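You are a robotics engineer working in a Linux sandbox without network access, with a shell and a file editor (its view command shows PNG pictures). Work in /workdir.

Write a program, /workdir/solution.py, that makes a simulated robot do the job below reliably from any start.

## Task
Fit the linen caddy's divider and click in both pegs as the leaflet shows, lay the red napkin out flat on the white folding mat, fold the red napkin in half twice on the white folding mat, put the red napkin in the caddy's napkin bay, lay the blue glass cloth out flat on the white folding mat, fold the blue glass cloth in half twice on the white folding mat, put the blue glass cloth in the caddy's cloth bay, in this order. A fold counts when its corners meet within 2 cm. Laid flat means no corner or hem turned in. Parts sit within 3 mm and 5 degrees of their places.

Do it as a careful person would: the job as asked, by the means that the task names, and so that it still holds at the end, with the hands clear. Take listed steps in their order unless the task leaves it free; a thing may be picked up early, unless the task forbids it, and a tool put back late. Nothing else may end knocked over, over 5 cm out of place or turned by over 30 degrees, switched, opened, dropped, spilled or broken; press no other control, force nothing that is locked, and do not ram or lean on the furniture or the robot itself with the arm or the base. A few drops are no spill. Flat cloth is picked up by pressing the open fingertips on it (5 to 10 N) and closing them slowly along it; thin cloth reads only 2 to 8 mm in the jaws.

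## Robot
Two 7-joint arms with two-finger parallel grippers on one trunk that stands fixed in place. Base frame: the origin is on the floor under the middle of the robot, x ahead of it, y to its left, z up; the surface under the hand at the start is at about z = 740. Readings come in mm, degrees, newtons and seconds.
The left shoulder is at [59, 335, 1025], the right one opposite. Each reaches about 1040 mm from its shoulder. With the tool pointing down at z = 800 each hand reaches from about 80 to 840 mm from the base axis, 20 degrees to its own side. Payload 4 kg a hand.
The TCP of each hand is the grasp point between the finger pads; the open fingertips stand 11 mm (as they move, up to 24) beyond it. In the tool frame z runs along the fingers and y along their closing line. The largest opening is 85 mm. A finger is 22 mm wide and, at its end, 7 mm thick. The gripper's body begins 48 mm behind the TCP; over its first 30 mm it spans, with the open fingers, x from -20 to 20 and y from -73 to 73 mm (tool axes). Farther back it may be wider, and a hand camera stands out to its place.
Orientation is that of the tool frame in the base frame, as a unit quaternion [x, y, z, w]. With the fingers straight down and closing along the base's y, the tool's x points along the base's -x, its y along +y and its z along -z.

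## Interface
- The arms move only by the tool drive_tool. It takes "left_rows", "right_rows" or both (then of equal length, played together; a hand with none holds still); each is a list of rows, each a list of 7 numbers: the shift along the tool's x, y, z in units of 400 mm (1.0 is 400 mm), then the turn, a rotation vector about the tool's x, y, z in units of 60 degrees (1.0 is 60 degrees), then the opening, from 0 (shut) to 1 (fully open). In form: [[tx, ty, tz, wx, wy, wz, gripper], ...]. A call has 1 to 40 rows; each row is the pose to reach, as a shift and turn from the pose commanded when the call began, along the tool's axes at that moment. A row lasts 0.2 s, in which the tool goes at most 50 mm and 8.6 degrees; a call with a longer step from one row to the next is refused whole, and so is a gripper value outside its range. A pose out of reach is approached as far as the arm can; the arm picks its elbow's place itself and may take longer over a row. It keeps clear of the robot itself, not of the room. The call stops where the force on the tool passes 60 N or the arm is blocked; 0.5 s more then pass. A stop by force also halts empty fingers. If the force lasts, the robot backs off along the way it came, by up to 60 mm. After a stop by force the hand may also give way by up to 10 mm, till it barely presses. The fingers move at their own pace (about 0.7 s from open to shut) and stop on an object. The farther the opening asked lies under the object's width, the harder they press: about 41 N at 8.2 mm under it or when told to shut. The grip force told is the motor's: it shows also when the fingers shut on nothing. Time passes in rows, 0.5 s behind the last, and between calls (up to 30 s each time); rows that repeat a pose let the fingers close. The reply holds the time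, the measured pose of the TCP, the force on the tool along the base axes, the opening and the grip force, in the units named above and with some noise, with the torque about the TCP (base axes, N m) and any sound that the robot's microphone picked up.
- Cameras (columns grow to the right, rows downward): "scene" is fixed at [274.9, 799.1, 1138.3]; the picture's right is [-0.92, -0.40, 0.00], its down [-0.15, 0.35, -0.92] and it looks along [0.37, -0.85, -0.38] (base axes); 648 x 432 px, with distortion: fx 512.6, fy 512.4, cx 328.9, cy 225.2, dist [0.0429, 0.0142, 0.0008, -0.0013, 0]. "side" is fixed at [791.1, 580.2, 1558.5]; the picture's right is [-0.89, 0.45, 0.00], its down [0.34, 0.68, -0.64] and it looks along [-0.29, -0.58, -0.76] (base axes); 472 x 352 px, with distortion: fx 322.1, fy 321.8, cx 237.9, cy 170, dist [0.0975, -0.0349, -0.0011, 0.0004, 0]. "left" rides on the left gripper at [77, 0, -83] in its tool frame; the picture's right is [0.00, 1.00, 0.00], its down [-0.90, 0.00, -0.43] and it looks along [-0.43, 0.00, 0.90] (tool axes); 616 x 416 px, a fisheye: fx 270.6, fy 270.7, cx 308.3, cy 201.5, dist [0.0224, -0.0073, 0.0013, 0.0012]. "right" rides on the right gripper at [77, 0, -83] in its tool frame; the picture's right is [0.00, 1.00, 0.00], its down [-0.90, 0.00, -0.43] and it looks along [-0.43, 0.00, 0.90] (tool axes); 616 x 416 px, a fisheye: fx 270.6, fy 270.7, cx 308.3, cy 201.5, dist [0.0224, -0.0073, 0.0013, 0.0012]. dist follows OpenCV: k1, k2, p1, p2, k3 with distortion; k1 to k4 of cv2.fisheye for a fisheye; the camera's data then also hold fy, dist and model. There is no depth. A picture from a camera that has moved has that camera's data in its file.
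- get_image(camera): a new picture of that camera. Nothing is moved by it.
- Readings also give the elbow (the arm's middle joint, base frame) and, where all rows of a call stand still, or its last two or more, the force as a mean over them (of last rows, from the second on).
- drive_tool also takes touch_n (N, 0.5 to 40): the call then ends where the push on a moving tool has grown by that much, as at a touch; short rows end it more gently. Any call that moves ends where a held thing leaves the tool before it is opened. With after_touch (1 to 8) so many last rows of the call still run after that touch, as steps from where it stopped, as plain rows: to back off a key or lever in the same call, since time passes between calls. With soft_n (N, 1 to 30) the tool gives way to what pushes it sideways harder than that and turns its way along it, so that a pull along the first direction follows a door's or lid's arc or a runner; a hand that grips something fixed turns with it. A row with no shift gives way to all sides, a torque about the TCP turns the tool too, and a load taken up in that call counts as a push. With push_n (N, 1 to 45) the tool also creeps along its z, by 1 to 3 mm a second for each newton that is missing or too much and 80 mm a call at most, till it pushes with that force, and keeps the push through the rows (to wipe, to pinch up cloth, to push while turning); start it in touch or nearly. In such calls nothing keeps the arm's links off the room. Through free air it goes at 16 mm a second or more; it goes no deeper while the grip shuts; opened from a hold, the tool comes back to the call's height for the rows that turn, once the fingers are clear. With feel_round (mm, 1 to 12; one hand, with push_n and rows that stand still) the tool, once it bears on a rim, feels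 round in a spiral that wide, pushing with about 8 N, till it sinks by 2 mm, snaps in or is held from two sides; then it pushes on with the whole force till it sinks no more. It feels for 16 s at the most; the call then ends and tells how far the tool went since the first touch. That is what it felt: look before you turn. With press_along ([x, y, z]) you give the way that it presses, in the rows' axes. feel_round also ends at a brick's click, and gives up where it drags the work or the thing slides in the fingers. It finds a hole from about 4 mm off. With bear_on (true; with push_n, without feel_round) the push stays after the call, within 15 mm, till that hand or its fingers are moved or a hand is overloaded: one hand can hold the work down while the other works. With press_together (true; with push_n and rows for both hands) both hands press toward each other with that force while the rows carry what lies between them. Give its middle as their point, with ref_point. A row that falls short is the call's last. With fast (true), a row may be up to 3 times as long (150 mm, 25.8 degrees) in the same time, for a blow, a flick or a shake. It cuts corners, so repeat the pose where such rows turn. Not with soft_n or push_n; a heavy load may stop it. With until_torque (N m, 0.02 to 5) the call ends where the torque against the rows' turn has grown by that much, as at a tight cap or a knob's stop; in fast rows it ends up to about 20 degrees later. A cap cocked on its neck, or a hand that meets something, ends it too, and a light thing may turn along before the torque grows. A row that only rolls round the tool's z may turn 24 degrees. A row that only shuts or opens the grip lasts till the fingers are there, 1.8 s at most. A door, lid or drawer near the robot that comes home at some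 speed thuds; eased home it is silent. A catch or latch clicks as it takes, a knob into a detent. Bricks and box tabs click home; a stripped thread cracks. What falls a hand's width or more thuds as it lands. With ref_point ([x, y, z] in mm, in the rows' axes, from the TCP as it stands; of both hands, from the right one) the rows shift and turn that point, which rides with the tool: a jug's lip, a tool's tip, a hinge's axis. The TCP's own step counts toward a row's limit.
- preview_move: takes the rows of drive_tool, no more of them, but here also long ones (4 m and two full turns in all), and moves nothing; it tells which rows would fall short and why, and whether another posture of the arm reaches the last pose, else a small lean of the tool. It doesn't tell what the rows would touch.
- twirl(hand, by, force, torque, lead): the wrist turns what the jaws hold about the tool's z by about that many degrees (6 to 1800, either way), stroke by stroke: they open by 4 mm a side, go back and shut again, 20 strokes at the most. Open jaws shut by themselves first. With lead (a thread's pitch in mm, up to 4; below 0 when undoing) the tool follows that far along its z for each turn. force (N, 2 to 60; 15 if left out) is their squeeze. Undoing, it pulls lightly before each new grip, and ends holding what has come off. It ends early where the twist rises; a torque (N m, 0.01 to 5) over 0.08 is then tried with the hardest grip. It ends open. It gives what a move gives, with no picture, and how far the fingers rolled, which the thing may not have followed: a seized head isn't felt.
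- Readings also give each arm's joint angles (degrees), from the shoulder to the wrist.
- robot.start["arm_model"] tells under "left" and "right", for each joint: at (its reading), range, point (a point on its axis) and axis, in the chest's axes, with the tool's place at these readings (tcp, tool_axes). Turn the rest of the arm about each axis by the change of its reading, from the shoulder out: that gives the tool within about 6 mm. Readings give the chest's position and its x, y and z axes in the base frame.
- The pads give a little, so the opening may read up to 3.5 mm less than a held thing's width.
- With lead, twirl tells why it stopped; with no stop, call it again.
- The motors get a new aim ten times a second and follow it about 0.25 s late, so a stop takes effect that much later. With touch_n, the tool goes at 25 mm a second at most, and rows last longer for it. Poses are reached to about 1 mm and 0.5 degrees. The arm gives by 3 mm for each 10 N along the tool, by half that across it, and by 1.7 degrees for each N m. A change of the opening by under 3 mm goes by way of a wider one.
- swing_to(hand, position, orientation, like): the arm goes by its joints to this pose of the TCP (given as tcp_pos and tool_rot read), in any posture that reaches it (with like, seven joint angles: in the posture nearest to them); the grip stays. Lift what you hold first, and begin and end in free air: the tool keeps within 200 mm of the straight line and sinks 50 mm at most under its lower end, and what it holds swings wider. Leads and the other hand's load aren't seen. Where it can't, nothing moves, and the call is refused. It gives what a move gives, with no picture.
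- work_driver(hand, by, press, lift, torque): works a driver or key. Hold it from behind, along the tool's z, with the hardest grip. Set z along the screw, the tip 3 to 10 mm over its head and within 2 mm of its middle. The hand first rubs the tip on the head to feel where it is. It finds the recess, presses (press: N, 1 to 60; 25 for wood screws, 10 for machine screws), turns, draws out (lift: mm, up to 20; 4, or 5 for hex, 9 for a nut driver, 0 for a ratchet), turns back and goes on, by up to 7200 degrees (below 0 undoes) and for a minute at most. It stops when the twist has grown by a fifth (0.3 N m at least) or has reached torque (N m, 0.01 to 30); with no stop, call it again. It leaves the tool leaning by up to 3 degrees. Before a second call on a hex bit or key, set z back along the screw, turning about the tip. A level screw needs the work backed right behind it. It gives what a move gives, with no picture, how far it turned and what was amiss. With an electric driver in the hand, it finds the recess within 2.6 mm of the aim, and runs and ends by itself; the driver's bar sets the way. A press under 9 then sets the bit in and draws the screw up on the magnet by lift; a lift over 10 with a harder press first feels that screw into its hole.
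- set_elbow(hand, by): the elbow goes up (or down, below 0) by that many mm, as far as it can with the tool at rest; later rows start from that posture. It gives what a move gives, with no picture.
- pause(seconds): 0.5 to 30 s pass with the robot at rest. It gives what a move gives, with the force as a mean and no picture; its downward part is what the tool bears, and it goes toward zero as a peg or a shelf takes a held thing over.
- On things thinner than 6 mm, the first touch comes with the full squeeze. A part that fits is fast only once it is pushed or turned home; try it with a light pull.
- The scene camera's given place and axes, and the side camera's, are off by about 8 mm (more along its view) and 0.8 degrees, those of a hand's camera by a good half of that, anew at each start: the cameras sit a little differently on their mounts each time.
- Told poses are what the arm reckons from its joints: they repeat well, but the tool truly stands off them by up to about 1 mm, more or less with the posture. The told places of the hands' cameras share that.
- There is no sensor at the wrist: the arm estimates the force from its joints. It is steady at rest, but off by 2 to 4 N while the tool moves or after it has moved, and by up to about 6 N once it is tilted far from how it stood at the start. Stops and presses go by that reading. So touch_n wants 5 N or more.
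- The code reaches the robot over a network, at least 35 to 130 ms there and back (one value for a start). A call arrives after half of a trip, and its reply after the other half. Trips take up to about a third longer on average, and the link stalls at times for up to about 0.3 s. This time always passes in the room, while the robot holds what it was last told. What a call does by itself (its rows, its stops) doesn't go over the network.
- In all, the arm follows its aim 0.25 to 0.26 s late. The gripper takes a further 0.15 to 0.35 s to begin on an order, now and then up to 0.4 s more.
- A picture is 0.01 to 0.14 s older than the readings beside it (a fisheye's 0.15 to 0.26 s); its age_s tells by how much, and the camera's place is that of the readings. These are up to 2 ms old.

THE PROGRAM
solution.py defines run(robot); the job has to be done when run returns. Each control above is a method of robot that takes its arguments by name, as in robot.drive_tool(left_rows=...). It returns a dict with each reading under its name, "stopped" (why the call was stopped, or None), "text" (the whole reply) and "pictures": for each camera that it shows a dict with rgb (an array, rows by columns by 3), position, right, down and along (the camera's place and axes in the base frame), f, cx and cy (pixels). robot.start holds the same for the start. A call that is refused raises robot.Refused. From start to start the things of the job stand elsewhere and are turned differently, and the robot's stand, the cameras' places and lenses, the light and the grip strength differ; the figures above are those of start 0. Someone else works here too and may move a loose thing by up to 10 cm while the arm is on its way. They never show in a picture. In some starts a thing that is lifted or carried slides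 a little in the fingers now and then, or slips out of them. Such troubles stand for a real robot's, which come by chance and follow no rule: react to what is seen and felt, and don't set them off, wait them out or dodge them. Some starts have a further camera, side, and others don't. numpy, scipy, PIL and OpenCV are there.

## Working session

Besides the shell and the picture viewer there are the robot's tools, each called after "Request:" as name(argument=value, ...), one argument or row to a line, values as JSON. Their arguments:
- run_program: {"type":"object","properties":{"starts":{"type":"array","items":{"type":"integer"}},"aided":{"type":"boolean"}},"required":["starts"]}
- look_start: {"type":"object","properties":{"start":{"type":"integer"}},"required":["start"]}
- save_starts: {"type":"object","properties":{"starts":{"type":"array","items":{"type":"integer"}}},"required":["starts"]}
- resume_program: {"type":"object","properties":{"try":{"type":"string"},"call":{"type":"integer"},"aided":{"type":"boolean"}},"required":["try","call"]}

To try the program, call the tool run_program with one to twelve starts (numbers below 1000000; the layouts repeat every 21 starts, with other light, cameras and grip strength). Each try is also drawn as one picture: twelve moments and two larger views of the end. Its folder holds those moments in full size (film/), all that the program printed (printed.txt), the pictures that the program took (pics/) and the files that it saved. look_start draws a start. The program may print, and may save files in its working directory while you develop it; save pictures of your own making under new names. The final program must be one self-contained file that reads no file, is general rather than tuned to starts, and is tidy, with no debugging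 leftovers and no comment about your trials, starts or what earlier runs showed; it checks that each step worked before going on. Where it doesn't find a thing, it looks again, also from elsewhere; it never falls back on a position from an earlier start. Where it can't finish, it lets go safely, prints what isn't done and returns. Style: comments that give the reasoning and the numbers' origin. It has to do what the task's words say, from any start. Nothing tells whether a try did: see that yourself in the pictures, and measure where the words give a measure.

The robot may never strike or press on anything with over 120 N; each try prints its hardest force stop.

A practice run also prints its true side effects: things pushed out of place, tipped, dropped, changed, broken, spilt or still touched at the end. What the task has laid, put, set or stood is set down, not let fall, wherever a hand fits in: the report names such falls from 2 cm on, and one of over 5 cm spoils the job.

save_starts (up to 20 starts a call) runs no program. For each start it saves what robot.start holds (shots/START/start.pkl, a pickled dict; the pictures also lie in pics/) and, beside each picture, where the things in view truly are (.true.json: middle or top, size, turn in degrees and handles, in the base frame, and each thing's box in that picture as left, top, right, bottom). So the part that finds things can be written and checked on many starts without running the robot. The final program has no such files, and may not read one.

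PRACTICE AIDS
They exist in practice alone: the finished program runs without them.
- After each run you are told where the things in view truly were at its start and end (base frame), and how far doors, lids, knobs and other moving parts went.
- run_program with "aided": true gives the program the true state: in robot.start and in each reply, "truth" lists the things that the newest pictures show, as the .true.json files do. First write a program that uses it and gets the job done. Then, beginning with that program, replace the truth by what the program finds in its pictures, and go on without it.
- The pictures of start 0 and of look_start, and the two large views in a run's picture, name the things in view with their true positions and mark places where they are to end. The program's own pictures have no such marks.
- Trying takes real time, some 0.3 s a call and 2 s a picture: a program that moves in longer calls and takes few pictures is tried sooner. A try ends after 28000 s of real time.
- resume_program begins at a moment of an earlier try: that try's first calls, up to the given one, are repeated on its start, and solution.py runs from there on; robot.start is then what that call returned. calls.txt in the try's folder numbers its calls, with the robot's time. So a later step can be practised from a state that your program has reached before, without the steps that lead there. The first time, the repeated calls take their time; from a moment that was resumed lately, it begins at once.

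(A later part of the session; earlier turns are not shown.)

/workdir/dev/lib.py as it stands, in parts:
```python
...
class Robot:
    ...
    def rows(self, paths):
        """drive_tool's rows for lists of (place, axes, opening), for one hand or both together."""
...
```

```bash
cd /workdir; cat src/85_fold.py
```

```text
# ---------------------------------------------------------------- folding

def hem_grip(bench, outline, corner, beside, along, width, drop):
    """A pinch on the edge between two corners, `along` mm from the first."""
    way = unit(beside - corner)
    inward = np.cross(UP, way) * np.sign(np.cross(UP, way) @ (outline.middle - corner))
    offsets = outline.rim - corner - along * way
    # The outer finger has to clear whatever sticks out most across its width.
    near = (length(np.cross(offsets, inward)) < 12) & (length(offsets) < 40)
    return edge_grip(bench, corner + along * way + min(offsets[near] @ inward, default=0) * inward, inward, width, 6, drop)


def folding_course(bench, grip, moved, goals, level):
    """Carry a pinch over to its mirror image, in which the edge `moved` lies on the edge `goals`.

    Both edges are pairs of corners, and it is the first ones that have to meet. The cloth that the
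    outer finger has swept up stands in the jaws, so the fingertips stop short by that much."""
    old, new = unit(moved[1] - moved[0]), unit(goals[1] - goals[0])
    mirror = np.outer(new, old) + np.outer(np.cross(new, UP), np.cross(UP, old))
    start, way = at(anchor(grip), MAT_TOP), -mirror @ grip.inward
    end = at(goals[0] + mirror @ (grip.edge + (grip.width - grip.outside + P['short']) * grip.inward - moved[0]), MAT_TOP + level)
    swing = wrap(bearing(way) - bearing(grip.inward))
    # The arc stays a tenth inside the half circle about the crease, so the lower half isn't lifted.
    arc = [Station([start + (end - start) * s + np.sin(np.pi * s) ** 0.8 * 0.45 * length(end - start) * UP],
                   turn(UP, s * swing) @ grip.inward, 18 * s - 3, 0.29) for s in np.arange(1, 8) / 8]
    return [pinch_station(bench, grip)] + arc + [release_station(end, way)]


def end_of(corners, way, first):
    """The two corners that lie farthest along a way; of these the one farthest along `first` leads."""
    return sorted(sorted(corners, key=lambda corner: corner @ way)[2:], key=lambda corner: -corner @ first)


def fold_options(bench, outline, way, first, pinches, level, extra=0):
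    """The ways to share a fold between the hands, as (cost, grips, poses, courses, way).

    `pinches` gives (along, width, drop) for the corner toward `first` and, if both hands work, for the other."""
    corners, options = outline.corners()[0], []
    moved, goals = (end_of(corners, sign * way, first) for sign in (-1, 1))
    grips = [hem_grip(bench, outline, *moved[::order], *values) for order, values in zip((1, -1), pinches)]
    courses = [folding_course(bench, grip, moved[::order], goals[::order], level) for grip, order in zip(grips, (1, -1))]
    for hands in itertools.permutations(HANDS):
        taken, own = dict(zip(hands, grips)), dict(zip(hands, courses))
        if len(taken) == 1 or (taken['left'].edge - taken['right'].edge)[1] > -60:
            cost, poses = plan(bench, own)
            # A fold needs the whole sweep, to catch every layer and to keep the cloth in its place.
            options.append((cost + extra + 30 * sum(grip.sweep < grip.width for grip in grips), taken, poses, own, way))
    return options


def fold(bench, options):
    """Carry out the cheapest option of fold_options(). Returns its way."""
    bot = bench.bot
    print('  fold options', [(np.round(o[0]).item(), ''.join(h[0] for h in o[1]), round(bearing(o[4]))) for o in options])  #DEV
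    _, grips, poses, courses, way = first_in_reach(bench, options)
    mark(bench, 'fold', list(grips.values()), [])  #DEV
    pinch(bench, grips, poses)
    cloth_probe(bench, 'pinched')  #DEV
    bot.go({h: poses[h][1:] for h in grips}, step=25, rest=1)
    cloth_probe(bench, 'over pitch %s lean %s' % ([round(np.degrees(np.arcsin(-bot.axes(h)[:, 2] @ courses[h][-1].way))) for h in grips], [round(lean_of(bot.axes(h))) for h in grips]))  #DEV
    release(bench, {h: course[-1].way for h, course in courses.items()})
    return way


def first_fold(bench, outline):
    """Lay one hem on the opposite one. Returns the way that it went."""
    x, y, _ = bench.mat_axes.T
    return fold(bench, [option for way, extra in ((-x, 0), (y, 10), (-y, 25), (x, 25))
                        for option in fold_options(bench, outline, way, np.cross(UP, way), [P['first']] * 2, P['level1'], extra)])


def second_fold(bench, outline, opened):
    """Carry one end of the strip over to the other. `opened` points from its crease to its open side.

    Returns the way that the end went."""
    along = np.cross(UP, opened)
    # The packet is within easy reach of the caddy if it ends on the left.
    return fold(bench, [option for way in (along, -along)
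                        for option in fold_options(bench, outline, way, opened, P['second'], P['level2'], 15 * (way[1] < -0.5))])


def stow(bench, colour, outline, first, second):
    """Take the packet by its four corners, which keeps them together, and draw it over a wall into its bay.

    `loose` points from its middle to those corners."""
    bot, caddy = bench.bot, bench.caddy
    options, kind = [], P['stow']
    if kind in ('spine', 'open'):
        corners = outline.corners()[0]
        ends = end_of(corners, -second if kind == 'spine' else second, first)
        grip = hem_grip(bench, outline, *ends, length(ends[1] - ends[0]) * (0.5 if kind == 'spine' else 0.4), P['spineW'], 5)
        outward = -grip.inward
    else:
        corner = outline.rim[np.argmax(outline.rim @ (first + second) * (-1 if kind == 'closed' else 1))]
        outward = unit(corner - outline.middle)
        across = np.cross(UP, outward)
        grip = edge_grip(bench, corner, -outward, 70, 9, 6)
        for depth in np.arange(30, 10, -2) if kind != 'diag' else []:
            chord = (outline.rim - corner)[(corner - outline.rim) @ outward < depth + 11] @ across
            grip = Grip(corner - depth * outward + ((chord.max() + chord.min()) / 2 - 42) * across, across, 84, 0, 42, 0)
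            if np.ptp(chord) < 76:
                break
        print('  stow depth', kind, depth if kind != 'diag' else 0)  #DEV
    offset = at(anchor(grip) - outline.middle, 0)
    hang = offset @ outward - ((outline.rim - outline.middle) @ outward).min()
    for quarter in range(4):
        way = heading(bearing(caddy.x) + 90 * quarter + 45 * (kind not in ('spine', 'open')))
        swing = wrap(bearing(way) - bearing(outward))
        end, closing = caddy.bay(colour) + turn(UP, swing) @ offset - 2 * way, turn(UP, swing) @ grip.inward
        course = [Station([end - back * way + rise * UP], closing, 0, 0.2) for back, rise in (
            (hang + 12, hang + 65), (hang + 8, hang + 10), (hang - 40, hang - 40), (55, 52), (25, 25))]
        course.append(Station([end + 10 * UP], closing, 0, 0.5, 16))
        lift = [pinch_station(bench, grip)] + [Station([at(anchor(grip) - back * outward, MAT_TOP + rise)], grip.inward, 0, 0.2)
                                               for back, rise in ((20, 80), (90, hang + 75))]
        lift.append(Station([(lift[-1].tips[0] + course[0].tips[0]) / 2], turn(UP, swing / 2) @ grip.inward, 0, 0.1))
        cost, poses = plan(bench, {'left': lift + course})
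        # Behind the bay there should be a plain wall, not the divider or a peg.
        cost += 25 * max(0, -way @ caddy.y) + 15 * max(0, way @ unit(caddy.bay(colour) - caddy.middle)) + 0.03 * abs(swing)
        options.append((cost, {'left': grip}, poses, way))
    print('  stow options', [(np.round(o[0]).item(), round(bearing(o[3]))) for o in options], round(bearing(outward)))  #DEV
    _, grips, poses, way = first_in_reach(bench, options)
    mark(bench, 'stow', list(grips.values()), [])  #DEV
    pinch(bench, grips, poses)
    cloth_probe(bench, 'pinched')  #DEV
    bot.go({'left': poses['left'][1:5]}, step=25, rest=2)
    cloth_probe(bench, 'above bay')  #DEV
    bot.go({'left': poses['left'][5:]}, step=18, rest=1)
    cloth_probe(bench, 'down')  #DEV
    release(bench, {'left': way}, wipe=30)


def do_cloth(bench, colour, outline=None):
    bench.colour = colour  #DEV
    outline = outline or lay_flat(bench, colour, bench.on_mat(0, -350))
    checkpoint(bench, 'flat')  #DEV
    first = first_fold(bench, outline)
    outline = see_cloth(bench, colour, bench.mat)
    report(bench, 'ONCE', outline)  #DEV
    if P['fsmooth']:
        corners = outline.corners()[0]
        ends = end_of(corners, first, np.cross(UP, first))
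        ways = [unit(unit(a - b) + first) for a, b in (ends, ends[::-1])]
        smooth(bench, [(corner - 62 * way, way) for corner, way in zip(ends, ways)])
        outline = see_cloth(bench, colour, bench.mat)
        report(bench, 'ONCE', outline)  #DEV
    second = second_fold(bench, outline, first)
    outline = see_cloth(bench, colour, outline.middle)
    report(bench, 'TWICE', outline)  #DEV
    if P['fsmooth']:
        way = unit(first + second)
        smooth(bench, [(end_of(outline.corners()[0], second, first)[0] - 62 * way, way)])
        outline = see_cloth(bench, colour, outline.middle)
        report(bench, 'TWICE', outline)  #DEV
    stow(bench, colour, outline, first, second)
    outline = see_cloth(bench, colour, bench.caddy.bay(colour))
    report(bench, 'STOWED', outline)  #DEV
```

```bash
cd /workdir; cat src/70_outline.py src/50_bench.py
```

```text
# ---------------------------------------------------------------- seeing cloth

CLOTH_SIDES = {'red': np.array([290.0, 290.0]), 'blue': np.array([263.0, 303.0])}  # measured lying flat

Vertex = collections.namedtuple('Vertex', 'index point inward angle')


class Outline:
    """A cloth's outline from above: points 2 mm apart, counter-clockwise."""

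    def __init__(self, rim, whole):
        self.whole = whole
        flat = rim[:, :2].astype(np.float32)
        if cv2.contourArea(flat, oriented=True) < 0:
            rim = rim[::-1]
        run = np.r_[0, np.cumsum(length(np.diff(rim, axis=0, append=rim[:1])))]
        self.rim = np.stack([np.interp(np.arange(0, run[-1], 2), run[:-1], values, period=run[-1]) for values in rim.T], -1)
        self.area = cv2.contourArea(flat)
        box = cv2.boxPoints(cv2.minAreaRect(flat))
        self.box = np.insert(box if cv2.contourArea(box, oriented=True) > 0 else box[::-1], 2, rim[0, 2], axis=1).astype(float)
        self.middle = self.box.mean(0)

    def vertices(self):
        """The convex bends of the outline, judged over 24 mm each way."""
        before, after = (np.roll(self.rim, shift, 0) - self.rim for shift in (12, -12))
        angles = np.where(np.cross(after, before)[:, 2] > 0, angle(before, after), 180)
        return [Vertex(k, self.rim[k], unit(unit(before[k]) + unit(after[k])), angles[k])
                for k in np.flatnonzero((angles == ndimage.minimum_filter1d(angles, 21, mode='wrap')) & (angles < 150))]

    def stretch(self, first, last):
        return np.roll(self.rim, -first, 0)[:(last - first) % len(self.rim) + 1]

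    def waviness(self, first, last):
        """How far the outline between two of its points strays from the straight line."""
        part = self.stretch(first, last)
        return length(np.cross(part - part[0], unit(part[-1] - part[0]))).max()

    def corners(self):
        """The four corners of a flat cloth, and how far short of each it ends.

        A corner is where its two hems would meet. Hems bow by 10 mm, so each is followed only near
        the corner, yet beyond the 25 mm that a pinched tip spoils."""
        def meeting(one, other):
            lines = []
            for part in (one, other):
                dx, dy, x, y = cv2.fitLine(part[:, :2].astype(np.float32), cv2.DIST_HUBER, 2, 0.01, 0.01).ravel()
                lines.append((dy, -dx, dx * y - dy * x))
            meet = np.cross(*lines)
            return at(meet / (meet[2] + 1e-9), self.box[0, 2])

        found = []
        for corner in self.box:
            rim = np.roll(self.rim, -int(length(self.rim - corner).argmin()), 0)
            point = meeting(rim[14:48], rim[-48:-14])
            found.append(point if length(point - corner) < 45 and angle(rim[40] - rim[14], rim[-40] - rim[-14]) < 115 else corner)
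        return np.array(found), np.array([length(self.rim - corner).min() for corner in found])

    def nearest(self, point):
        return int(length(self.rim - point).argmin())


def outline_in(cam, colour, centre, allowed, z=MAT_TOP + 2):
    """The largest patch of a colour where `allowed` holds, or None if it is too small for a cloth."""
    view = TopView(cam, centre, 330, z)
    patch = ((np.nan_to_num(shown(cam, colour, view.grid)) > 0.5) & allowed(view.grid)).astype(np.uint8)
    # The glass cloth's white stripes are 6 mm wide.
    patch = cv2.morphologyEx(patch, cv2.MORPH_CLOSE, cv2.getStructuringElement(cv2.MORPH_ELLIPSE, (13, 13)))
    patch = cv2.morphologyEx(patch, cv2.MORPH_OPEN, np.ones((3, 3)))
    rim = max(cv2.findContours(patch, cv2.RETR_EXTERNAL, cv2.CHAIN_APPROX_NONE)[0], key=cv2.contourArea, default=None)
    if rim is None or cv2.contourArea(rim) < 4000:
        return None
    columns, rows = rim[:, 0].T
    whole = ndimage.binary_erosion(view.seen, iterations=4)[rows, columns].all()
    return Outline(ndimage.gaussian_filter1d(view.points(rim[:, 0]), 1.5, axis=0, mode='wrap'), whole)


def see_cloth(bench, colour, around):
    """The cloth's outline from straight above. It is sought around a point first, then all over the table."""
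    bot = bench.bot

    def on_table(points):
        # The floor tiles, which are red too, show beyond the table's edge, 25 mm before the mat.
        x, y, _ = np.moveaxis((points - bench.mat) @ bench.mat_axes, -1, 0)
        for p in MASKS: x = np.where(length((points - p)[..., :2]) < 22, 999, x)  #DEV
        return (x > -MAT_HALF[0] - 22) & (x < 330) & (bench.caddy.local(points)[..., 1] < 95)

    for target in [around] + [bench.on_mat(x, y) for x, y in ((0, -350), (0, 0), (30, 290), (50, -620))]:
        for height in (420, 470, 500):
            hand = 'right' if target[1] < 130 else 'left'
            other = HANDS[hand == 'left']
            bot.travel({hand: bot.viewing(hand, target, height), other: bot.parked(other)}, rest=2)
            cam = bench.eyes.look(hand)
            outline = outline_in(cam, colour, target, on_table)
            sketch(bench, colour, cam, outline, target)  #DEV
            if outline is None:
                break
            if outline.whole and length((outline.middle - target)[:2]) < 130:
                return outline
            target = outline.middle
        else:
            return outline
    raise Setback('the %s cloth is not to be seen' % colour)


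# ---------------------------------------------------------------- the workplace

class Bench:
    """The robot, its cameras and what is known of the table."""

    def __init__(self, robot):
        self.bot = Robot(robot)
        self.eyes = Eyes(self.bot)
        self.mat = None  # the middle of its top
        self.mat_axes = None
        self.caddy = None
        self.pegged = []  # the colours of the pegs that are in
        self.holder = []  # as obstacles
        self.overview = []

    def survey(self):
        """Look over the table from three sides with each hand: it shows the things and calibrates the cameras."""
        bot, eyes = self.bot, self.eyes
        posts = {'left': np.array([480.0, 200, 1010]), 'right': np.array([480.0, -230, 1010])}
        for hand in HANDS:
            # The arms may start wound up; a swing brings each into the elbow-up posture.
            if not bot.swing(hand, posts[hand], tool(0, 15)):
                bot.travel({hand: (posts[hand], tool(0, 15), None)})
        bot.go({h: [(None, None, 0)] for h in HANDS}, rest=3)
        bot.empty = {h: bot.opening(h) for h in HANDS}
        print('empty', bot.empty)  #DEV
        for yaw, lean in ((80, 40), (-80, 40), (0, 15)):
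            bot.go({h: [(posts[h], tool(yaw, lean), bot.FULL)] for h in HANDS}, rest=2)
            for hand in HANDS:
                eyes.album[hand].append(eyes.noted(hand, bot.picture(hand)))
        for hand in HANDS:
            eyes.learn_mount(hand, posts[hand])
        taken = eyes.album['left'][-3:] + eyes.album['right'][-3:]
        mat = find_mat([eyes.corrected(cam) for cam in taken[1:4] + taken[5:]])
        if mat is None:
            raise Setback('the mat is not to be seen')
        self.mat, self.mat_axes = mat[:3], turn(UP, mat[3])
        for hand in HANDS:
            eyes.learn_tint(hand, self.mat)
        self.overview = [eyes.corrected(cam) for cam in taken]
        self.caddy = find_caddy(self.overview, self.mat + [0, 200, 0], 450)
        if self.caddy is None:
            self.search_caddy()

    def alone(self, hand):
        """Park the other hand."""
        other = HANDS[hand == 'left']
        if np.linalg.norm(self.bot.place(other) - self.bot.parked(other)[0]) > 20:
            self.bot.travel({other: self.bot.parked(other)})

    def search_caddy(self):
        self.alone('left')
        for along, aside in ((0, 380), (200, 380), (-120, 380), (0, 200)):
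            target = self.mat + [along, aside, 0]
            self.caddy = find_caddy([self.eyes.view('left', target, 330)], target, 350, self.pegged)
            if self.caddy:
                return
        raise Setback("the caddy's sockets are not to be seen")

    def measure_caddy(self):
        """Look straight down on the sockets. Returns the picture."""
        for _ in range(2):
            target = (self.caddy.socket('red') + self.caddy.socket('blue')) / 2
            cam = self.eyes.view('left', target, 220, yaws=bearing(self.caddy.x) + np.array([90, -90]), learn=True)
            found = find_caddy([cam], target, 250, self.pegged)
            if found:
                self.caddy = found
                return cam
            self.search_caddy()
        raise Setback("the caddy's sockets are not to be seen")

    def obstacles(self):
        return self.caddy.obstacles() + self.holder

    def on_mat(self, x, y, z=MAT_TOP):
        return at(self.mat + self.mat_axes @ [x, y, 0], z)

    def floor(self, point):
        """The height of what a thing at this place lies on."""
        if np.all(np.abs(self.caddy.local(point)[:2]) < [194, 97]):
            return CADDY_FLOOR
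        return MAT_TOP if np.all(np.abs((point - self.mat) @ self.mat_axes)[:2] < MAT_HALF) else TABLE
```

```bash
cd /workdir; ls runs | grep 049; cat dev/rows.py
```

```text
049_start1010
049_start1032
049_start1058
049_start1084
049_start1112
049_start1131
049_start1137
049_start1163
049_start1189
049_start1217
049_start1224
049_start1252
"""rows.py scale RUN... : one row of (whole) look sketches per run -> view/a.png"""
import sys,glob,cv2,numpy as np,re
sc=float(sys.argv[1]); rows=[]
for r in sys.argv[2:]:
    log=open('/workdir/runs/%s/log.txt'%r).read()
    ok=[int(m.group(1)) for m in re.finditer(r'LOOK (\d+) \w+ area.*whole True',log)]
    ims=[cv2.resize(cv2.imread('/workdir/runs/%s/look%02d.jpg'%(r,k))[20:500,20:500],None,fx=sc,fy=sc,interpolation=cv2.INTER_AREA) for k in ok]
    for im,k in zip(ims,ok): cv2.putText(im,'%s:%d'%(r.split('start')[1],k),(2,im.shape[0]-4),0,0.5,(0,0,0),2)
    rows.append(ims)
n=min(max(map(len,rows)),int(1900/(480*sc))); out=[]
for ims in rows:
    for a in range(0,len(ims),n):
        part=ims[a:a+n]; out.append(np.hstack(part+[np.zeros_like(ims[0])]*(n-len(part))))
cv2.imwrite('/workdir/view/a.png',np.vstack(out))
```

```bash
cd /workdir; for r in 1010 1032 1058 1084 1112 1131; do echo "== $r"; grep -E '^(red|blue) |^ONCE|^TWICE|^STOWED|SETBACK|over pitch' runs/049_start$r/log.txt | cut -c1-330; done; cat > dev/rows2.py <<'E'
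"""rows2.py scale N RUN... : last N whole looks per run -> view/a.png"""
import sys,glob,cv2,numpy as np,re
sc=float(sys.argv[1]); N=int(sys.argv[2]); rows=[]
for r in sys.argv[3:]:
    log=open('/workdir/runs/%s/log.txt'%r).read()
    ok=[int(m.group(1)) for m in re.finditer(r'LOOK (\d+) \w+ area.*whole True',log)][-N:]
    ims=[cv2.resize(cv2.imread('/workdir/runs/%s/look%02d.jpg'%(r,k))[60:460,60:460],None,fx=sc,fy=sc,interpolation=cv2.INTER_AREA) for k in ok]
    for im,k in zip(ims,ok): cv2.putText(im,'%s:%d'%(r.split('start')[1],k),(2,im.shape[0]-4),0,0.5,(0,0,0),2)
    rows.append(np.hstack(ims+[np.zeros_like(ims[0])]*(N-len(ims))))
cv2.imwrite('/workdir/view/a.png',np.vstack(rows))
E
python3 dev/rows2.py 0.78 6 049_start1010 049_start1032 049_start1058 049_start1084
```

```text
== 1010
red {'short': 2, 'drag_x': -30, 'until': 260, 'tipW': 32, 'wider': 9, 'press': 12, 'stow': 'spine', 'spineW': 46, 'iron': 0, 'ironF': 8, 'beyond': True, 'first': (40, 36, 2.2), 'second': [(45, 40, 3.5)], 'level1': 8, 'level2': 12, 'fsmooth': True}
  TRUTH over pitch [0, 15] lean [4, -4] t=297 [[-141, -179, 2], [-147, 120, 1], [-121, 108, 27], [-104, -164, 18]] open 0.48 top 27 d [300, 38, 273, 43, 289, 288]
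ONCE t=307 sides [133, 290, 137, 296] ERR [((0, 3), [13, 15, 8]), ((1, 2), [-11, -20, 9])] z [2, 1, 10, 10] top 18
ONCE t=327 sides [145, 318, 138, 281] ERR [((0, 3), [24, -13, 5]), ((1, 2), [-27, -37, 0])] z [1, 1, 1, 6] top 25
  TRUTH over pitch [15] lean [-3] t=343 [[-141, -179, 1], [-101, -158, 16], [-118, -138, 12], [-117, -192, 7]] open 0.27 top 41 d [47, 26, 54, 27, 48, 38]
TWICE t=350 sides [168, 166, 139, 136] SPREAD xy 54 3d 54 [[-20, -14], [14, 15], [2, 27], [4, -27]] z [1, 10, 11, 7] top 40
TWICE t=368 sides [168, 168, 145, 140] SPREAD xy 60 3d 60 [[-19, -12], [16, 16], [3, 28], [1, -32]] z [1, 10, 8, 7] top 39
STOWED t=402 sides [152, 137, 140, 176] SPREAD xy 66 3d 67 [[-31, -22], [8, 25], [1, 29], [23, -33]] z [4, 14, 6, 21] top 39 in bay [-92. -80.] [73. 86.]
== 1032
blue {'short': 2, 'drag_x': 90, 'until': 260, 'tipW': 32, 'wider': 9, 'press': 12, 'stow': 'spine', 'spineW': 46, 'iron': 1.5, 'ironF': 8, 'beyond': True, 'first': (40, 36, 2.2), 'second': [(45, 40, 3.5)], 'level1': 8, 'level2': 12, 'fsmooth': True}
  TRUTH over pitch [-5, 15] lean [0, -8] t=212 [[-112, -175, 1], [-67, -166, 12], [-95, 124, 31], [-109, 134, 12]] open 0.5 top 31 d [47, 292, 25, 310, 301, 303]
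ONCE t=223 sides [138, 312, 138, 308] ERR [((0, 1), [43, 15, 15]), ((3, 2), [-4, -9, -5])] z [1, 16, 4, 9] top 21
ONCE t=242 sides [138, 311, 137, 308] ERR [((0, 1), [22, 1, 18]), ((3, 2), [-5, -7, -4])] z [1, 19, 4, 8] top 20
  TRUTH over pitch [15] lean [-4] t=258 [[-112, -175, 1], [-94, -168, 19], [-94, -131, 46], [-87, -132, 37]] open 0.27 top 46 d [26, 45, 11, 61, 65, 40]
TWICE t=265 sides [142, 165, 143, 136] SPREAD xy 29 3d 36 [[-9, -8], [3, -6], [-4, -2], [9, 16]] z [1, 9, 22, 22] top 33
TWICE t=283 sides [142, 167, 144, 140] SPREAD xy 17 3d 18 [[-6, -4], [5, -2], [-5, -1], [6, 8]] z [1, 6, 13, 8] top 34
STOWED t=317 sides [173, 145, 159, 133] SPREAD xy 36 3d 39 [[-7, 8], [20, -12], [-7, -8], [-6, 12]] z [3, 22, 18, 14] top 44 in bay [-74. -97.] [71. 74.]
== 1058
red {'short': 2, 'drag_x': -30, 'until': 260, 'tipW': 32, 'wider': 9, 'press': 12, 'stow': 'spine', 'spineW': 46, 'iron': 3, 'ironF': 8, 'beyond': True, 'first': (55, 36, 2.2), 'second': [(45, 40, 3.5)], 'level1': 8, 'level2': 12, 'fsmooth': True}
SETBACK the red cloth won't lie flat
== 1084
blue {'short': 2, 'drag_x': 90, 'until': 260, 'tipW': 32, 'wider': 9, 'press': 12, 'stow': 'spine', 'spineW': 46, 'iron': 0, 'ironF': 8, 'beyond': True, 'first': (55, 36, 2.2), 'second': [(62, 42, 4)], 'level1': 8, 'level2': 12, 'fsmooth': True}
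  TRUTH over pitch [-5, 15] lean [4, -4] t=210 [[-88, -147, 28], [-123, -162, 4], [-136, 147, 1], [-118, 126, 27]] open 0.52 top 31 d [45, 310, 37, 275, 300, 289]
ONCE t=218 sides [137, 303, 142, 310] ERR [((0, 1), [12, -11, 4]), ((3, 2), [-7, 10, -2])] z [1, 5, 1, 3] top 15
ONCE t=236 sides [135, 304, 138, 311] ERR [((0, 1), [9, -12, 3]), ((3, 2), [-4, 1, -2])] z [1, 4, 1, 3] top 16
  TRUTH over pitch [15] lean [-4] t=258 [[-130, 127, 19], [-82, 79, 30], [-136, 147, 1], [-134, 142, 3]] open 0.26 top 58 d [68, 91, 5, 22, 27, 86]
TWICE t=266 sides [143, 143, 163, 150] SPREAD xy 24 3d 31 [[3, 2], [14, 5], [-9, -1], [-8, -5]] z [15, 21, 1, 3] top 37
TWICE t=285 sides [160, 152, 150, 127] SPREAD xy 53 3d 54 [[16, 15], [-32, -7], [7, -2], [8, -6]] z [9, 0, 1, 3] top 46
STOWED t=319 sides [147, 153, 161, 167] SPREAD xy 27 3d 31 [[14, 2], [-2, 15], [-11, -9], [-1, -9]] z [18, 15, 3, 12] top 30 in bay [-71. -79.] [93. 80.]
== 1112
red {'short': 2, 'drag_x': -30, 'until': 260, 'tipW': 32, 'wider': 9, 'press': 12, 'stow': 'spine', 'spineW': 46, 'iron': 1.5, 'ironF': 8, 'beyond': True, 'first': (40, 36, 2.2), 'second': [(62, 42, 4)], 'level1': 8, 'level2': 12, 'fsmooth': True}
  TRUTH over pitch [-5, 15] lean [0, -4] t=196 [[-143, -164, 1], [-98, -146, 28], [-104, 128, 14], [-144, 132, 7]] open 0.49 top 28 d [55, 275, 40, 297, 295, 283]
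ONCE t=205 sides [138, 292, 143, 291] ERR [((0, 1), [5, 12, 1]), ((3, 2), [3, -6, 13])] z [1, 2, 14, 1] top 20
ONCE t=224 sides [144, 291, 139, 292] ERR [((0, 1), [-3, 7, 0]), ((3, 2), [-4, 1, 4])] z [1, 1, 5, 1] top 21
  TRUTH over pitch [15] lean [0] t=240 [[-185, -57, 1], [-111, 53, 8], [-148, 135, 5], [-144, 132, 1]] open 0.34 top 30 d [133, 90, 6, 194, 196, 85]
TWICE t=247 sides [222, 179, 239, 144] SPREAD xy 197 3d 197 [[-40, -125], [38, -9], [-2, 68], [2, 65]] z [0, 23, 5, 1] top 28
TWICE t=267 sides [226, 180, 242, 144] SPREAD xy 197 3d 197 [[-40, -123], [39, -12], [-1, 70], [2, 66]] z [0, 9, 3, 1] top 28
STOWED t=307 sides [216, 137, 220, 128] SPREAD xy 191 3d 192 [[113, -28], [-56, 61], [-31, -30], [-26, -2]] z [7, 27, -1, 49] top 60 in bay [-135.  -67.] [81. 94.]
== 1131
blue {'short': 2, 'drag_x': 90, 'until': 260, 'tipW': 32, 'wider': 9, 'press': 12, 'stow': 'spine', 'spineW': 46, 'iron': 3, 'ironF': 8, 'beyond': True, 'first': (40, 36, 2.2), 'second': [(62, 42, 4)], 'level1': 8, 'level2': 12, 'fsmooth': True}
  TRUTH over pitch [-5, 15] lean [-4, -8] t=210 [[-121, -109, 36], [-118, 118, 24], [-167, 129, 2], [-159, -147, 1]] open 0.51 top 36 d [228, 54, 277, 64, 245, 270]
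ONCE t=219 sides [277, 150, 279, 153] ERR [((0, 3), [10, -19, 0]), ((1, 2), [-19, 4, -10])] z [1, 13, 3, 1] top 16
ONCE t=236 sides [279, 144, 282, 154] ERR [((0, 3), [13, -8, 0]), ((1, 2), [-11, -5, -10])] z [1, 13, 3, 1] top 16
  TRUTH over pitch [15] lean [-4] t=258 [[-153, 122, 9], [-157, 134, 11], [-167, 129, 3], [-142, 57, 41]] open 0.27 top 43 d [12, 13, 85, 73, 16, 83]
TWICE t=266 sides [157, 145, 160, 149] SPREAD xy 25 3d 26 [[-7, -3], [7, 11], [-3, 6], [2, -14]] z [9, 11, 3, 15] top 23
TWICE t=279 sides [158, 147, 161, 149] SPREAD xy 24 3d 24 [[-8, -4], [8, 11], [-2, 5], [2, -12]] z [8, 11, 3, 10] top 23
STOWED t=320 sides [152, 162, 157, 129] SPREAD xy 28 3d 32 [[-4, 8], [18, -1], [-4, 1], [-10, -8]] z [14, 10, 4, 25] top 37 in bay [-76. -79.] [83. 87.]
```

View /workdir/view/a.png

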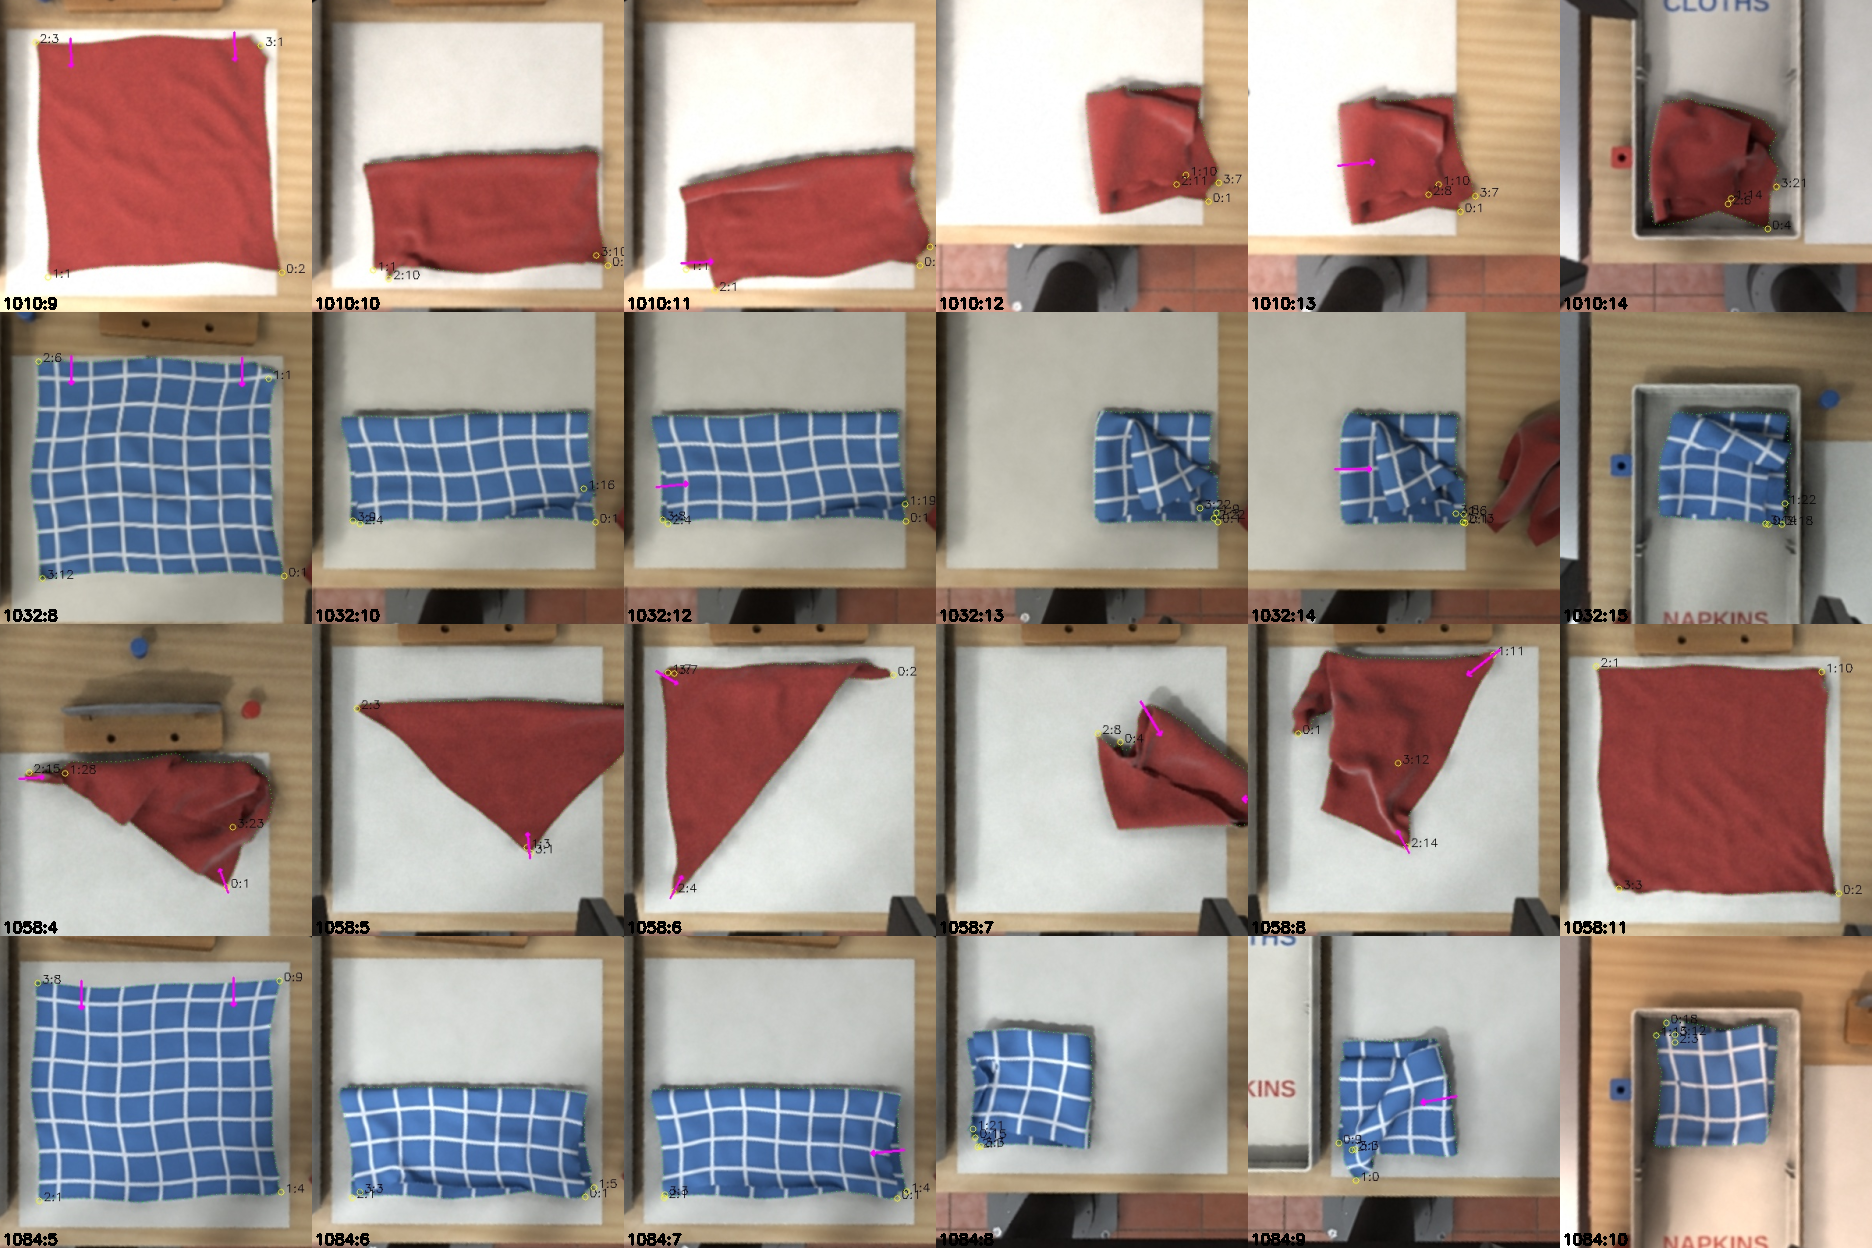

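```bash
cd /workdir; for r in 1010 1032 1084 1112 1131 1137 1163 1189 1217 1224 1252; do echo "== $r"; sed -n '/CHECKPOINT flat/,$p' runs/049_start$r/log.txt | grep -E '^  pinched|^ONCE|^TWICE|^STOWED|SETBACK' | sed 's/sides \[[^]]*\]//; s/t=[0-9]* //' | cut -c1-200; done; python3 dev/rows2.py 0.7 6 049_start1112 049_start1131 049_start1137 049_start1163 049_start1189
```

```text
== 1010
  pinched [('r', 'W36', 'lean0', 1.5), ('l', 'W36', 'lean0', 1.5)]  r:c3[34, -1, 9] l:c2[-33, -1, 13]
ONCE  ERR [((0, 3), [13, 15, 8]), ((1, 2), [-11, -20, 9])] z [2, 1, 10, 10] top 18
ONCE  ERR [((0, 3), [24, -13, 5]), ((1, 2), [-27, -37, 0])] z [1, 1, 1, 6] top 25
  pinched [('r', 'W40', 'lean0', 2.0)]  r:c1[-7, 0, -1] r:c2[-39, 3, -14]
TWICE  SPREAD xy 54 3d 54 [[-20, -14], [14, 15], [2, 27], [4, -27]] z [1, 10, 11, 7] top 40
TWICE  SPREAD xy 60 3d 60 [[-19, -12], [16, 16], [3, 28], [1, -32]] z [1, 10, 8, 7] top 39
  pinched [('l', 'W46', 'lean0', 7.9)]  l:c2[-50, 66, -18]
STOWED  SPREAD xy 66 3d 67 [[-31, -22], [8, 25], [1, 29], [23, -33]] z [4, 14, 6, 21] top 39 in bay [-92. -80.] [73. 86.]
== 1032
  pinched [('r', 'W36', 'lean0', 2.4), ('l', 'W36', 'lean0', 2.1)]  r:c1[38, -7, 4] l:c2[-33, 5, 16]
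ONCE  ERR [((0, 1), [43, 15, 15]), ((3, 2), [-4, -9, -5])] z [1, 16, 4, 9] top 21
ONCE  ERR [((0, 1), [22, 1, 18]), ((3, 2), [-5, -7, -4])] z [1, 19, 4, 8] top 20
  pinched [('r', 'W40', 'lean0', 2.1)]  r:c3[-16, -12, 17] r:c2[-27, -13, 28]
TWICE  SPREAD xy 29 3d 36 [[-9, -8], [3, -6], [-4, -2], [9, 16]] z [1, 9, 22, 22] top 33
TWICE  SPREAD xy 17 3d 18 [[-6, -4], [5, -2], [-5, -1], [6, 8]] z [1, 6, 13, 8] top 34
  pinched [('l', 'W46', 'lean0', 3.5)]  l:c3[-60, 104, -19]
STOWED  SPREAD xy 36 3d 39 [[-7, 8], [20, -12], [-7, -8], [-6, 12]] z [3, 22, 18, 14] top 44 in bay [-74. -97.] [71. 74.]
== 1084
  pinched [('r', 'W36', 'lean0', 2.0), ('l', 'W36', 'lean0', 2.7)]  r:c0[42, -25, 4] l:c3[-39, -21, 16]
ONCE  ERR [((0, 1), [12, -11, 4]), ((3, 2), [-7, 10, -2])] z [1, 5, 1, 3] top 15
ONCE  ERR [((0, 1), [9, -12, 3]), ((3, 2), [-4, 1, -2])] z [1, 4, 1, 3] top 16
  pinched [('l', 'W42', 'lean0', 2.7)]  l:c1[-31, 35, 5]
TWICE  SPREAD xy 24 3d 31 [[3, 2], [14, 5], [-9, -1], [-8, -5]] z [15, 21, 1, 3] top 37
TWICE  SPREAD xy 53 3d 54 [[16, 15], [-32, -7], [7, -2], [8, -6]] z [9, 0, 1, 3] top 46
  pinched [('l', 'W46', 'lean0', 4.1)]  l:c2[-46, -90, -25]
STOWED  SPREAD xy 27 3d 31 [[14, 2], [-2, 15], [-11, -9], [-1, -9]] z [18, 15, 3, 12] top 30 in bay [-71. -79.] [93. 80.]
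== 1112
  pinched [('r', 'W36', 'lean0', 1.9), ('l', 'W36', 'lean0', 1.9)]  r:c1[23, -14, 17] l:c2[-18, -23, 2]
ONCE  ERR [((0, 1), [5, 12, 1]), ((3, 2), [3, -6, 13])] z [1, 2, 14, 1] top 20
ONCE  ERR [((0, 1), [-3, 7, 0]), ((3, 2), [-4, 1, 4])] z [1, 1, 5, 1] top 21
  pinched [('r', 'W42', 'lean0', 1.9)]  r:c1[-46, 31, -12]
TWICE  SPREAD xy 197 3d 197 [[-40, -125], [38, -9], [-2, 68], [2, 65]] z [0, 23, 5, 1] top 28
TWICE  SPREAD xy 197 3d 197 [[-40, -123], [39, -12], [-1, 70], [2, 66]] z [0, 9, 3, 1] top 28
  pinched [('l', 'W46', 'lean0', 1.9)]  l:c1[20, 78, -13]
STOWED  SPREAD xy 191 3d 192 [[113, -28], [-56, 61], [-31, -30], [-26, -2]] z [7, 27, -1, 49] top 60 in bay [-135.  -67.] [81. 94.]
== 1131
  pinched [('r', 'W36', 'lean-4', 1.9), ('l', 'W36', 'lean0', 2.4)]  r:c0[8, 0, 26] l:c1[-28, -12, 4]
ONCE  ERR [((0, 3), [10, -19, 0]), ((1, 2), [-19, 4, -10])] z [1, 13, 3, 1] top 16
ONCE  ERR [((0, 3), [13, -8, 0]), ((1, 2), [-11, -5, -10])] z [1, 13, 3, 1] top 16
  pinched [('l', 'W42', 'lean0', 7.7)]  l:c3[-40, 43, -6]
TWICE  SPREAD xy 25 3d 26 [[-7, -3], [7, 11], [-3, 6], [2, -14]] z [9, 11, 3, 15] top 23
TWICE  SPREAD xy 24 3d 24 [[-8, -4], [8, 11], [-2, 5], [2, -12]] z [8, 11, 3, 10] top 23
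  pinched [('l', 'W46', 'lean0', 8.4)]  l:c3[-66, -82, -14]
STOWED  SPREAD xy 28 3d 32 [[-4, 8], [18, -1], [-4, 1], [-10, -8]] z [14, 10, 4, 25] top 37 in bay [-76. -79.] [83. 87.]
== 1137
  pinched [('r', 'W36', 'lean-3', 1.7), ('l', 'W36', 'lean0', 2.1)]  r:c0[41, -31, 3] l:c1[-31, -14, 31]
ONCE  ERR [((0, 3), [-11, -11, -14]), ((1, 2), [-33, 12, 0])] z [19, 5, 5, 5] top 23
ONCE  ERR [((0, 3), [0, 1, -1]), ((1, 2), [-8, 3, 3])] z [5, 3, 6, 4] top 16
  pinched [('l', 'W40', 'lean0', 2.3)]  l:c3[-31, 15, 13]
TWICE  SPREAD xy 23 3d 29 [[4, 7], [3, 4], [-6, 5], [0, -16]] z [11, 2, 4, 23] top 37
TWICE  SPREAD xy 19 3d 20 [[5, 6], [5, 1], [-3, 2], [-6, -10]] z [8, 2, 2, 4] top 38
  pinched [('l', 'W46', 'lean-3', 2.3)]  l:c1[-30, -25, 5]
STOWED  SPREAD xy 164 3d 165 [[1, 50], [8, 39], [10, -114], [-18, 26]] z [14, 2, 0, 6] top 61 in bay [ -85. -161.] [78. 65.]
== 1163
  pinched [('r', 'W36', 'lean-4', 1.9), ('l', 'W36', 'lean3', 2.4)]  r:c2[39, -12, 19] l:c1[-46, -6, 30]
ONCE  ERR [((0, 1), [14, 14, -8]), ((3, 2), [-11, -3, 1])] z [10, 2, 10, 9] top 20
ONCE  ERR [((0, 1), [-1, 14, -4]), ((3, 2), [-8, -4, 3])] z [8, 4, 10, 7] top 18
  pinched [('r', 'W40', 'lean-8', 7.7)]  r:c1[-30, -6, 0]
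TWICE  SPREAD xy 230 3d 230 [[-162, -43], [46, 26], [54, 6], [62, 10]] z [-1, 18, 10, 7] top 29
TWICE  SPREAD xy 228 3d 228 [[-158, -41], [64, 15], [46, 10], [48, 16]] z [-1, 13, 7, 1] top 34
  pinched [('l', 'W46', 'lean19', 2.9)]  l:c1[40, -25, -7]
STOWED  SPREAD xy 331 3d 331 [[91, 51], [21, 161], [-19, -61], [-92, -150]] z [-1, 13, 11, 10] top 52 in bay [ -60. -260.] [140.  79.]
== 1189
  pinched [('r', 'W36', 'lean0', 2.1), ('l', 'W36', 'lean0', 3.1)]  r:c1[28, -2, 19] l:c2[-33, -14, 11]
ONCE  ERR [((0, 1), [-2, 15, 2]), ((3, 2), [5, 1, 1])] z [1, 3, 2, 1] top 19
ONCE  ERR [((0, 1), [-1, 10, 1]), ((3, 2), [-2, -1, 0])] z [1, 2, 1, 1] top 17
  pinched [('l', 'W40', 'lean0', 2.4)]  l:c1[-35, 18, -3]
TWICE  SPREAD xy 33 3d 37 [[-4, -19], [6, -9], [-3, 13], [1, 14]] z [17, 26, 1, 1] top 35
TWICE  SPREAD xy 59 3d 62 [[-19, -1], [-14, 32], [13, -15], [19, -17]] z [12, 20, 1, 0] top 35
  pinched [('l', 'W46', 'lean-4', 4.9)]  l:c1[-53, 13, 7]
STOWED  SPREAD xy 237 3d 238 [[-30, 3], [16, 155], [8, -76], [6, -82]] z [4, 21, 1, 4] top 45 in bay [-121. -197.] [60. 74.]
== 1217
  pinched [('l', 'W36', 'lean4', 1.9), ('r', 'W36', 'lean0', 1.9)]  l:c3[-26, -1, 22] r:c0[37, 6, 6]
ONCE  ERR [((0, 1), [1, 11, -14]), ((3, 2), [-21, 13, 3])] z [20, 6, 5, 2] top 27
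ONCE  ERR [((0, 1), [6, -20, -1]), ((3, 2), [-21, 14, -1])] z [4, 3, 2, 3] top 21
  pinched [('r', 'W42', 'lean0', 3.3)]  r:c3[32, -15, -1]
TWICE  SPREAD xy 25 3d 27 [[6, 10], [10, -11], [-6, 8], [-11, -7]] z [3, 2, 12, 15] top 36
TWICE  SPREAD xy 28 3d 29 [[6, 6], [10, -14], [-6, 10], [-10, -3]] z [3, 2, 9, 9] top 32
SETBACK the arms would not reach
== 1224
  pinched [('l', 'W36', 'lean8', 1.2), ('r', 'W36', 'lean-3', 1.7)]  l:c0[-27, 29, 7] r:c1[25, 16, 25]
ONCE  ERR [((0, 3), [-3, 97, 4]), ((1, 2), [35, -7, 3])] z [20, 1, 4, 24] top 30
ONCE  ERR [((0, 3), [0, 97, 2]), ((1, 2), [26, -11, 1])] z [24, 2, 3, 26] top 35
  pinched [('l', 'W42', 'lean0', 2.4)]  l:c3[-33, -19, 13]
TWICE  SPREAD xy 207 3d 207 [[-32, -146], [4, 58], [28, 48], [-1, 42]] z [1, 1, 3, 4] top 41
TWICE  SPREAD xy 207 3d 207 [[-32, -146], [4, 58], [28, 48], [-1, 42]] z [1, 1, 3, 4] top 41
  pinched [('l', 'W46', 'lean0', 2.4)]  l:c3[-54, -23, -8]
STOWED  SPREAD xy 156 3d 156 [[-62, -74], [21, -4], [36, 10], [5, 68]] z [13, 6, 3, 3] top 59 in bay [-95. -96.] [41. 94.]
== 1252
  pinched [('r', 'W36', 'lean0', 2.4), ('l', 'W36', 'lean3', 2.9)]  r:c1[37, -10, 7] l:c2[-41, -32, 1]
ONCE  ERR [((0, 1), [-13, 15, 17]), ((3, 2), [-4, 14, 8])] z [0, 17, 10, 2] top 19
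ONCE  ERR [((0, 1), [-7, 6, 7]), ((3, 2), [-6, 16, 1])] z [0, 7, 2, 1] top 18
  pinched [('l', 'W42', 'lean0', 8.8)]  l:c2[40, 18, 14]
TWICE  SPREAD xy 29 3d 34 [[3, -11], [-3, -6], [5, 18], [-5, -1]] z [0, 6, 18, 14] top 43
TWICE  SPREAD xy 28 3d 32 [[-6, 2], [4, -12], [10, 15], [-7, -4]] z [-1, -1, 16, 13] top 23
SETBACK the arms would not reach
```

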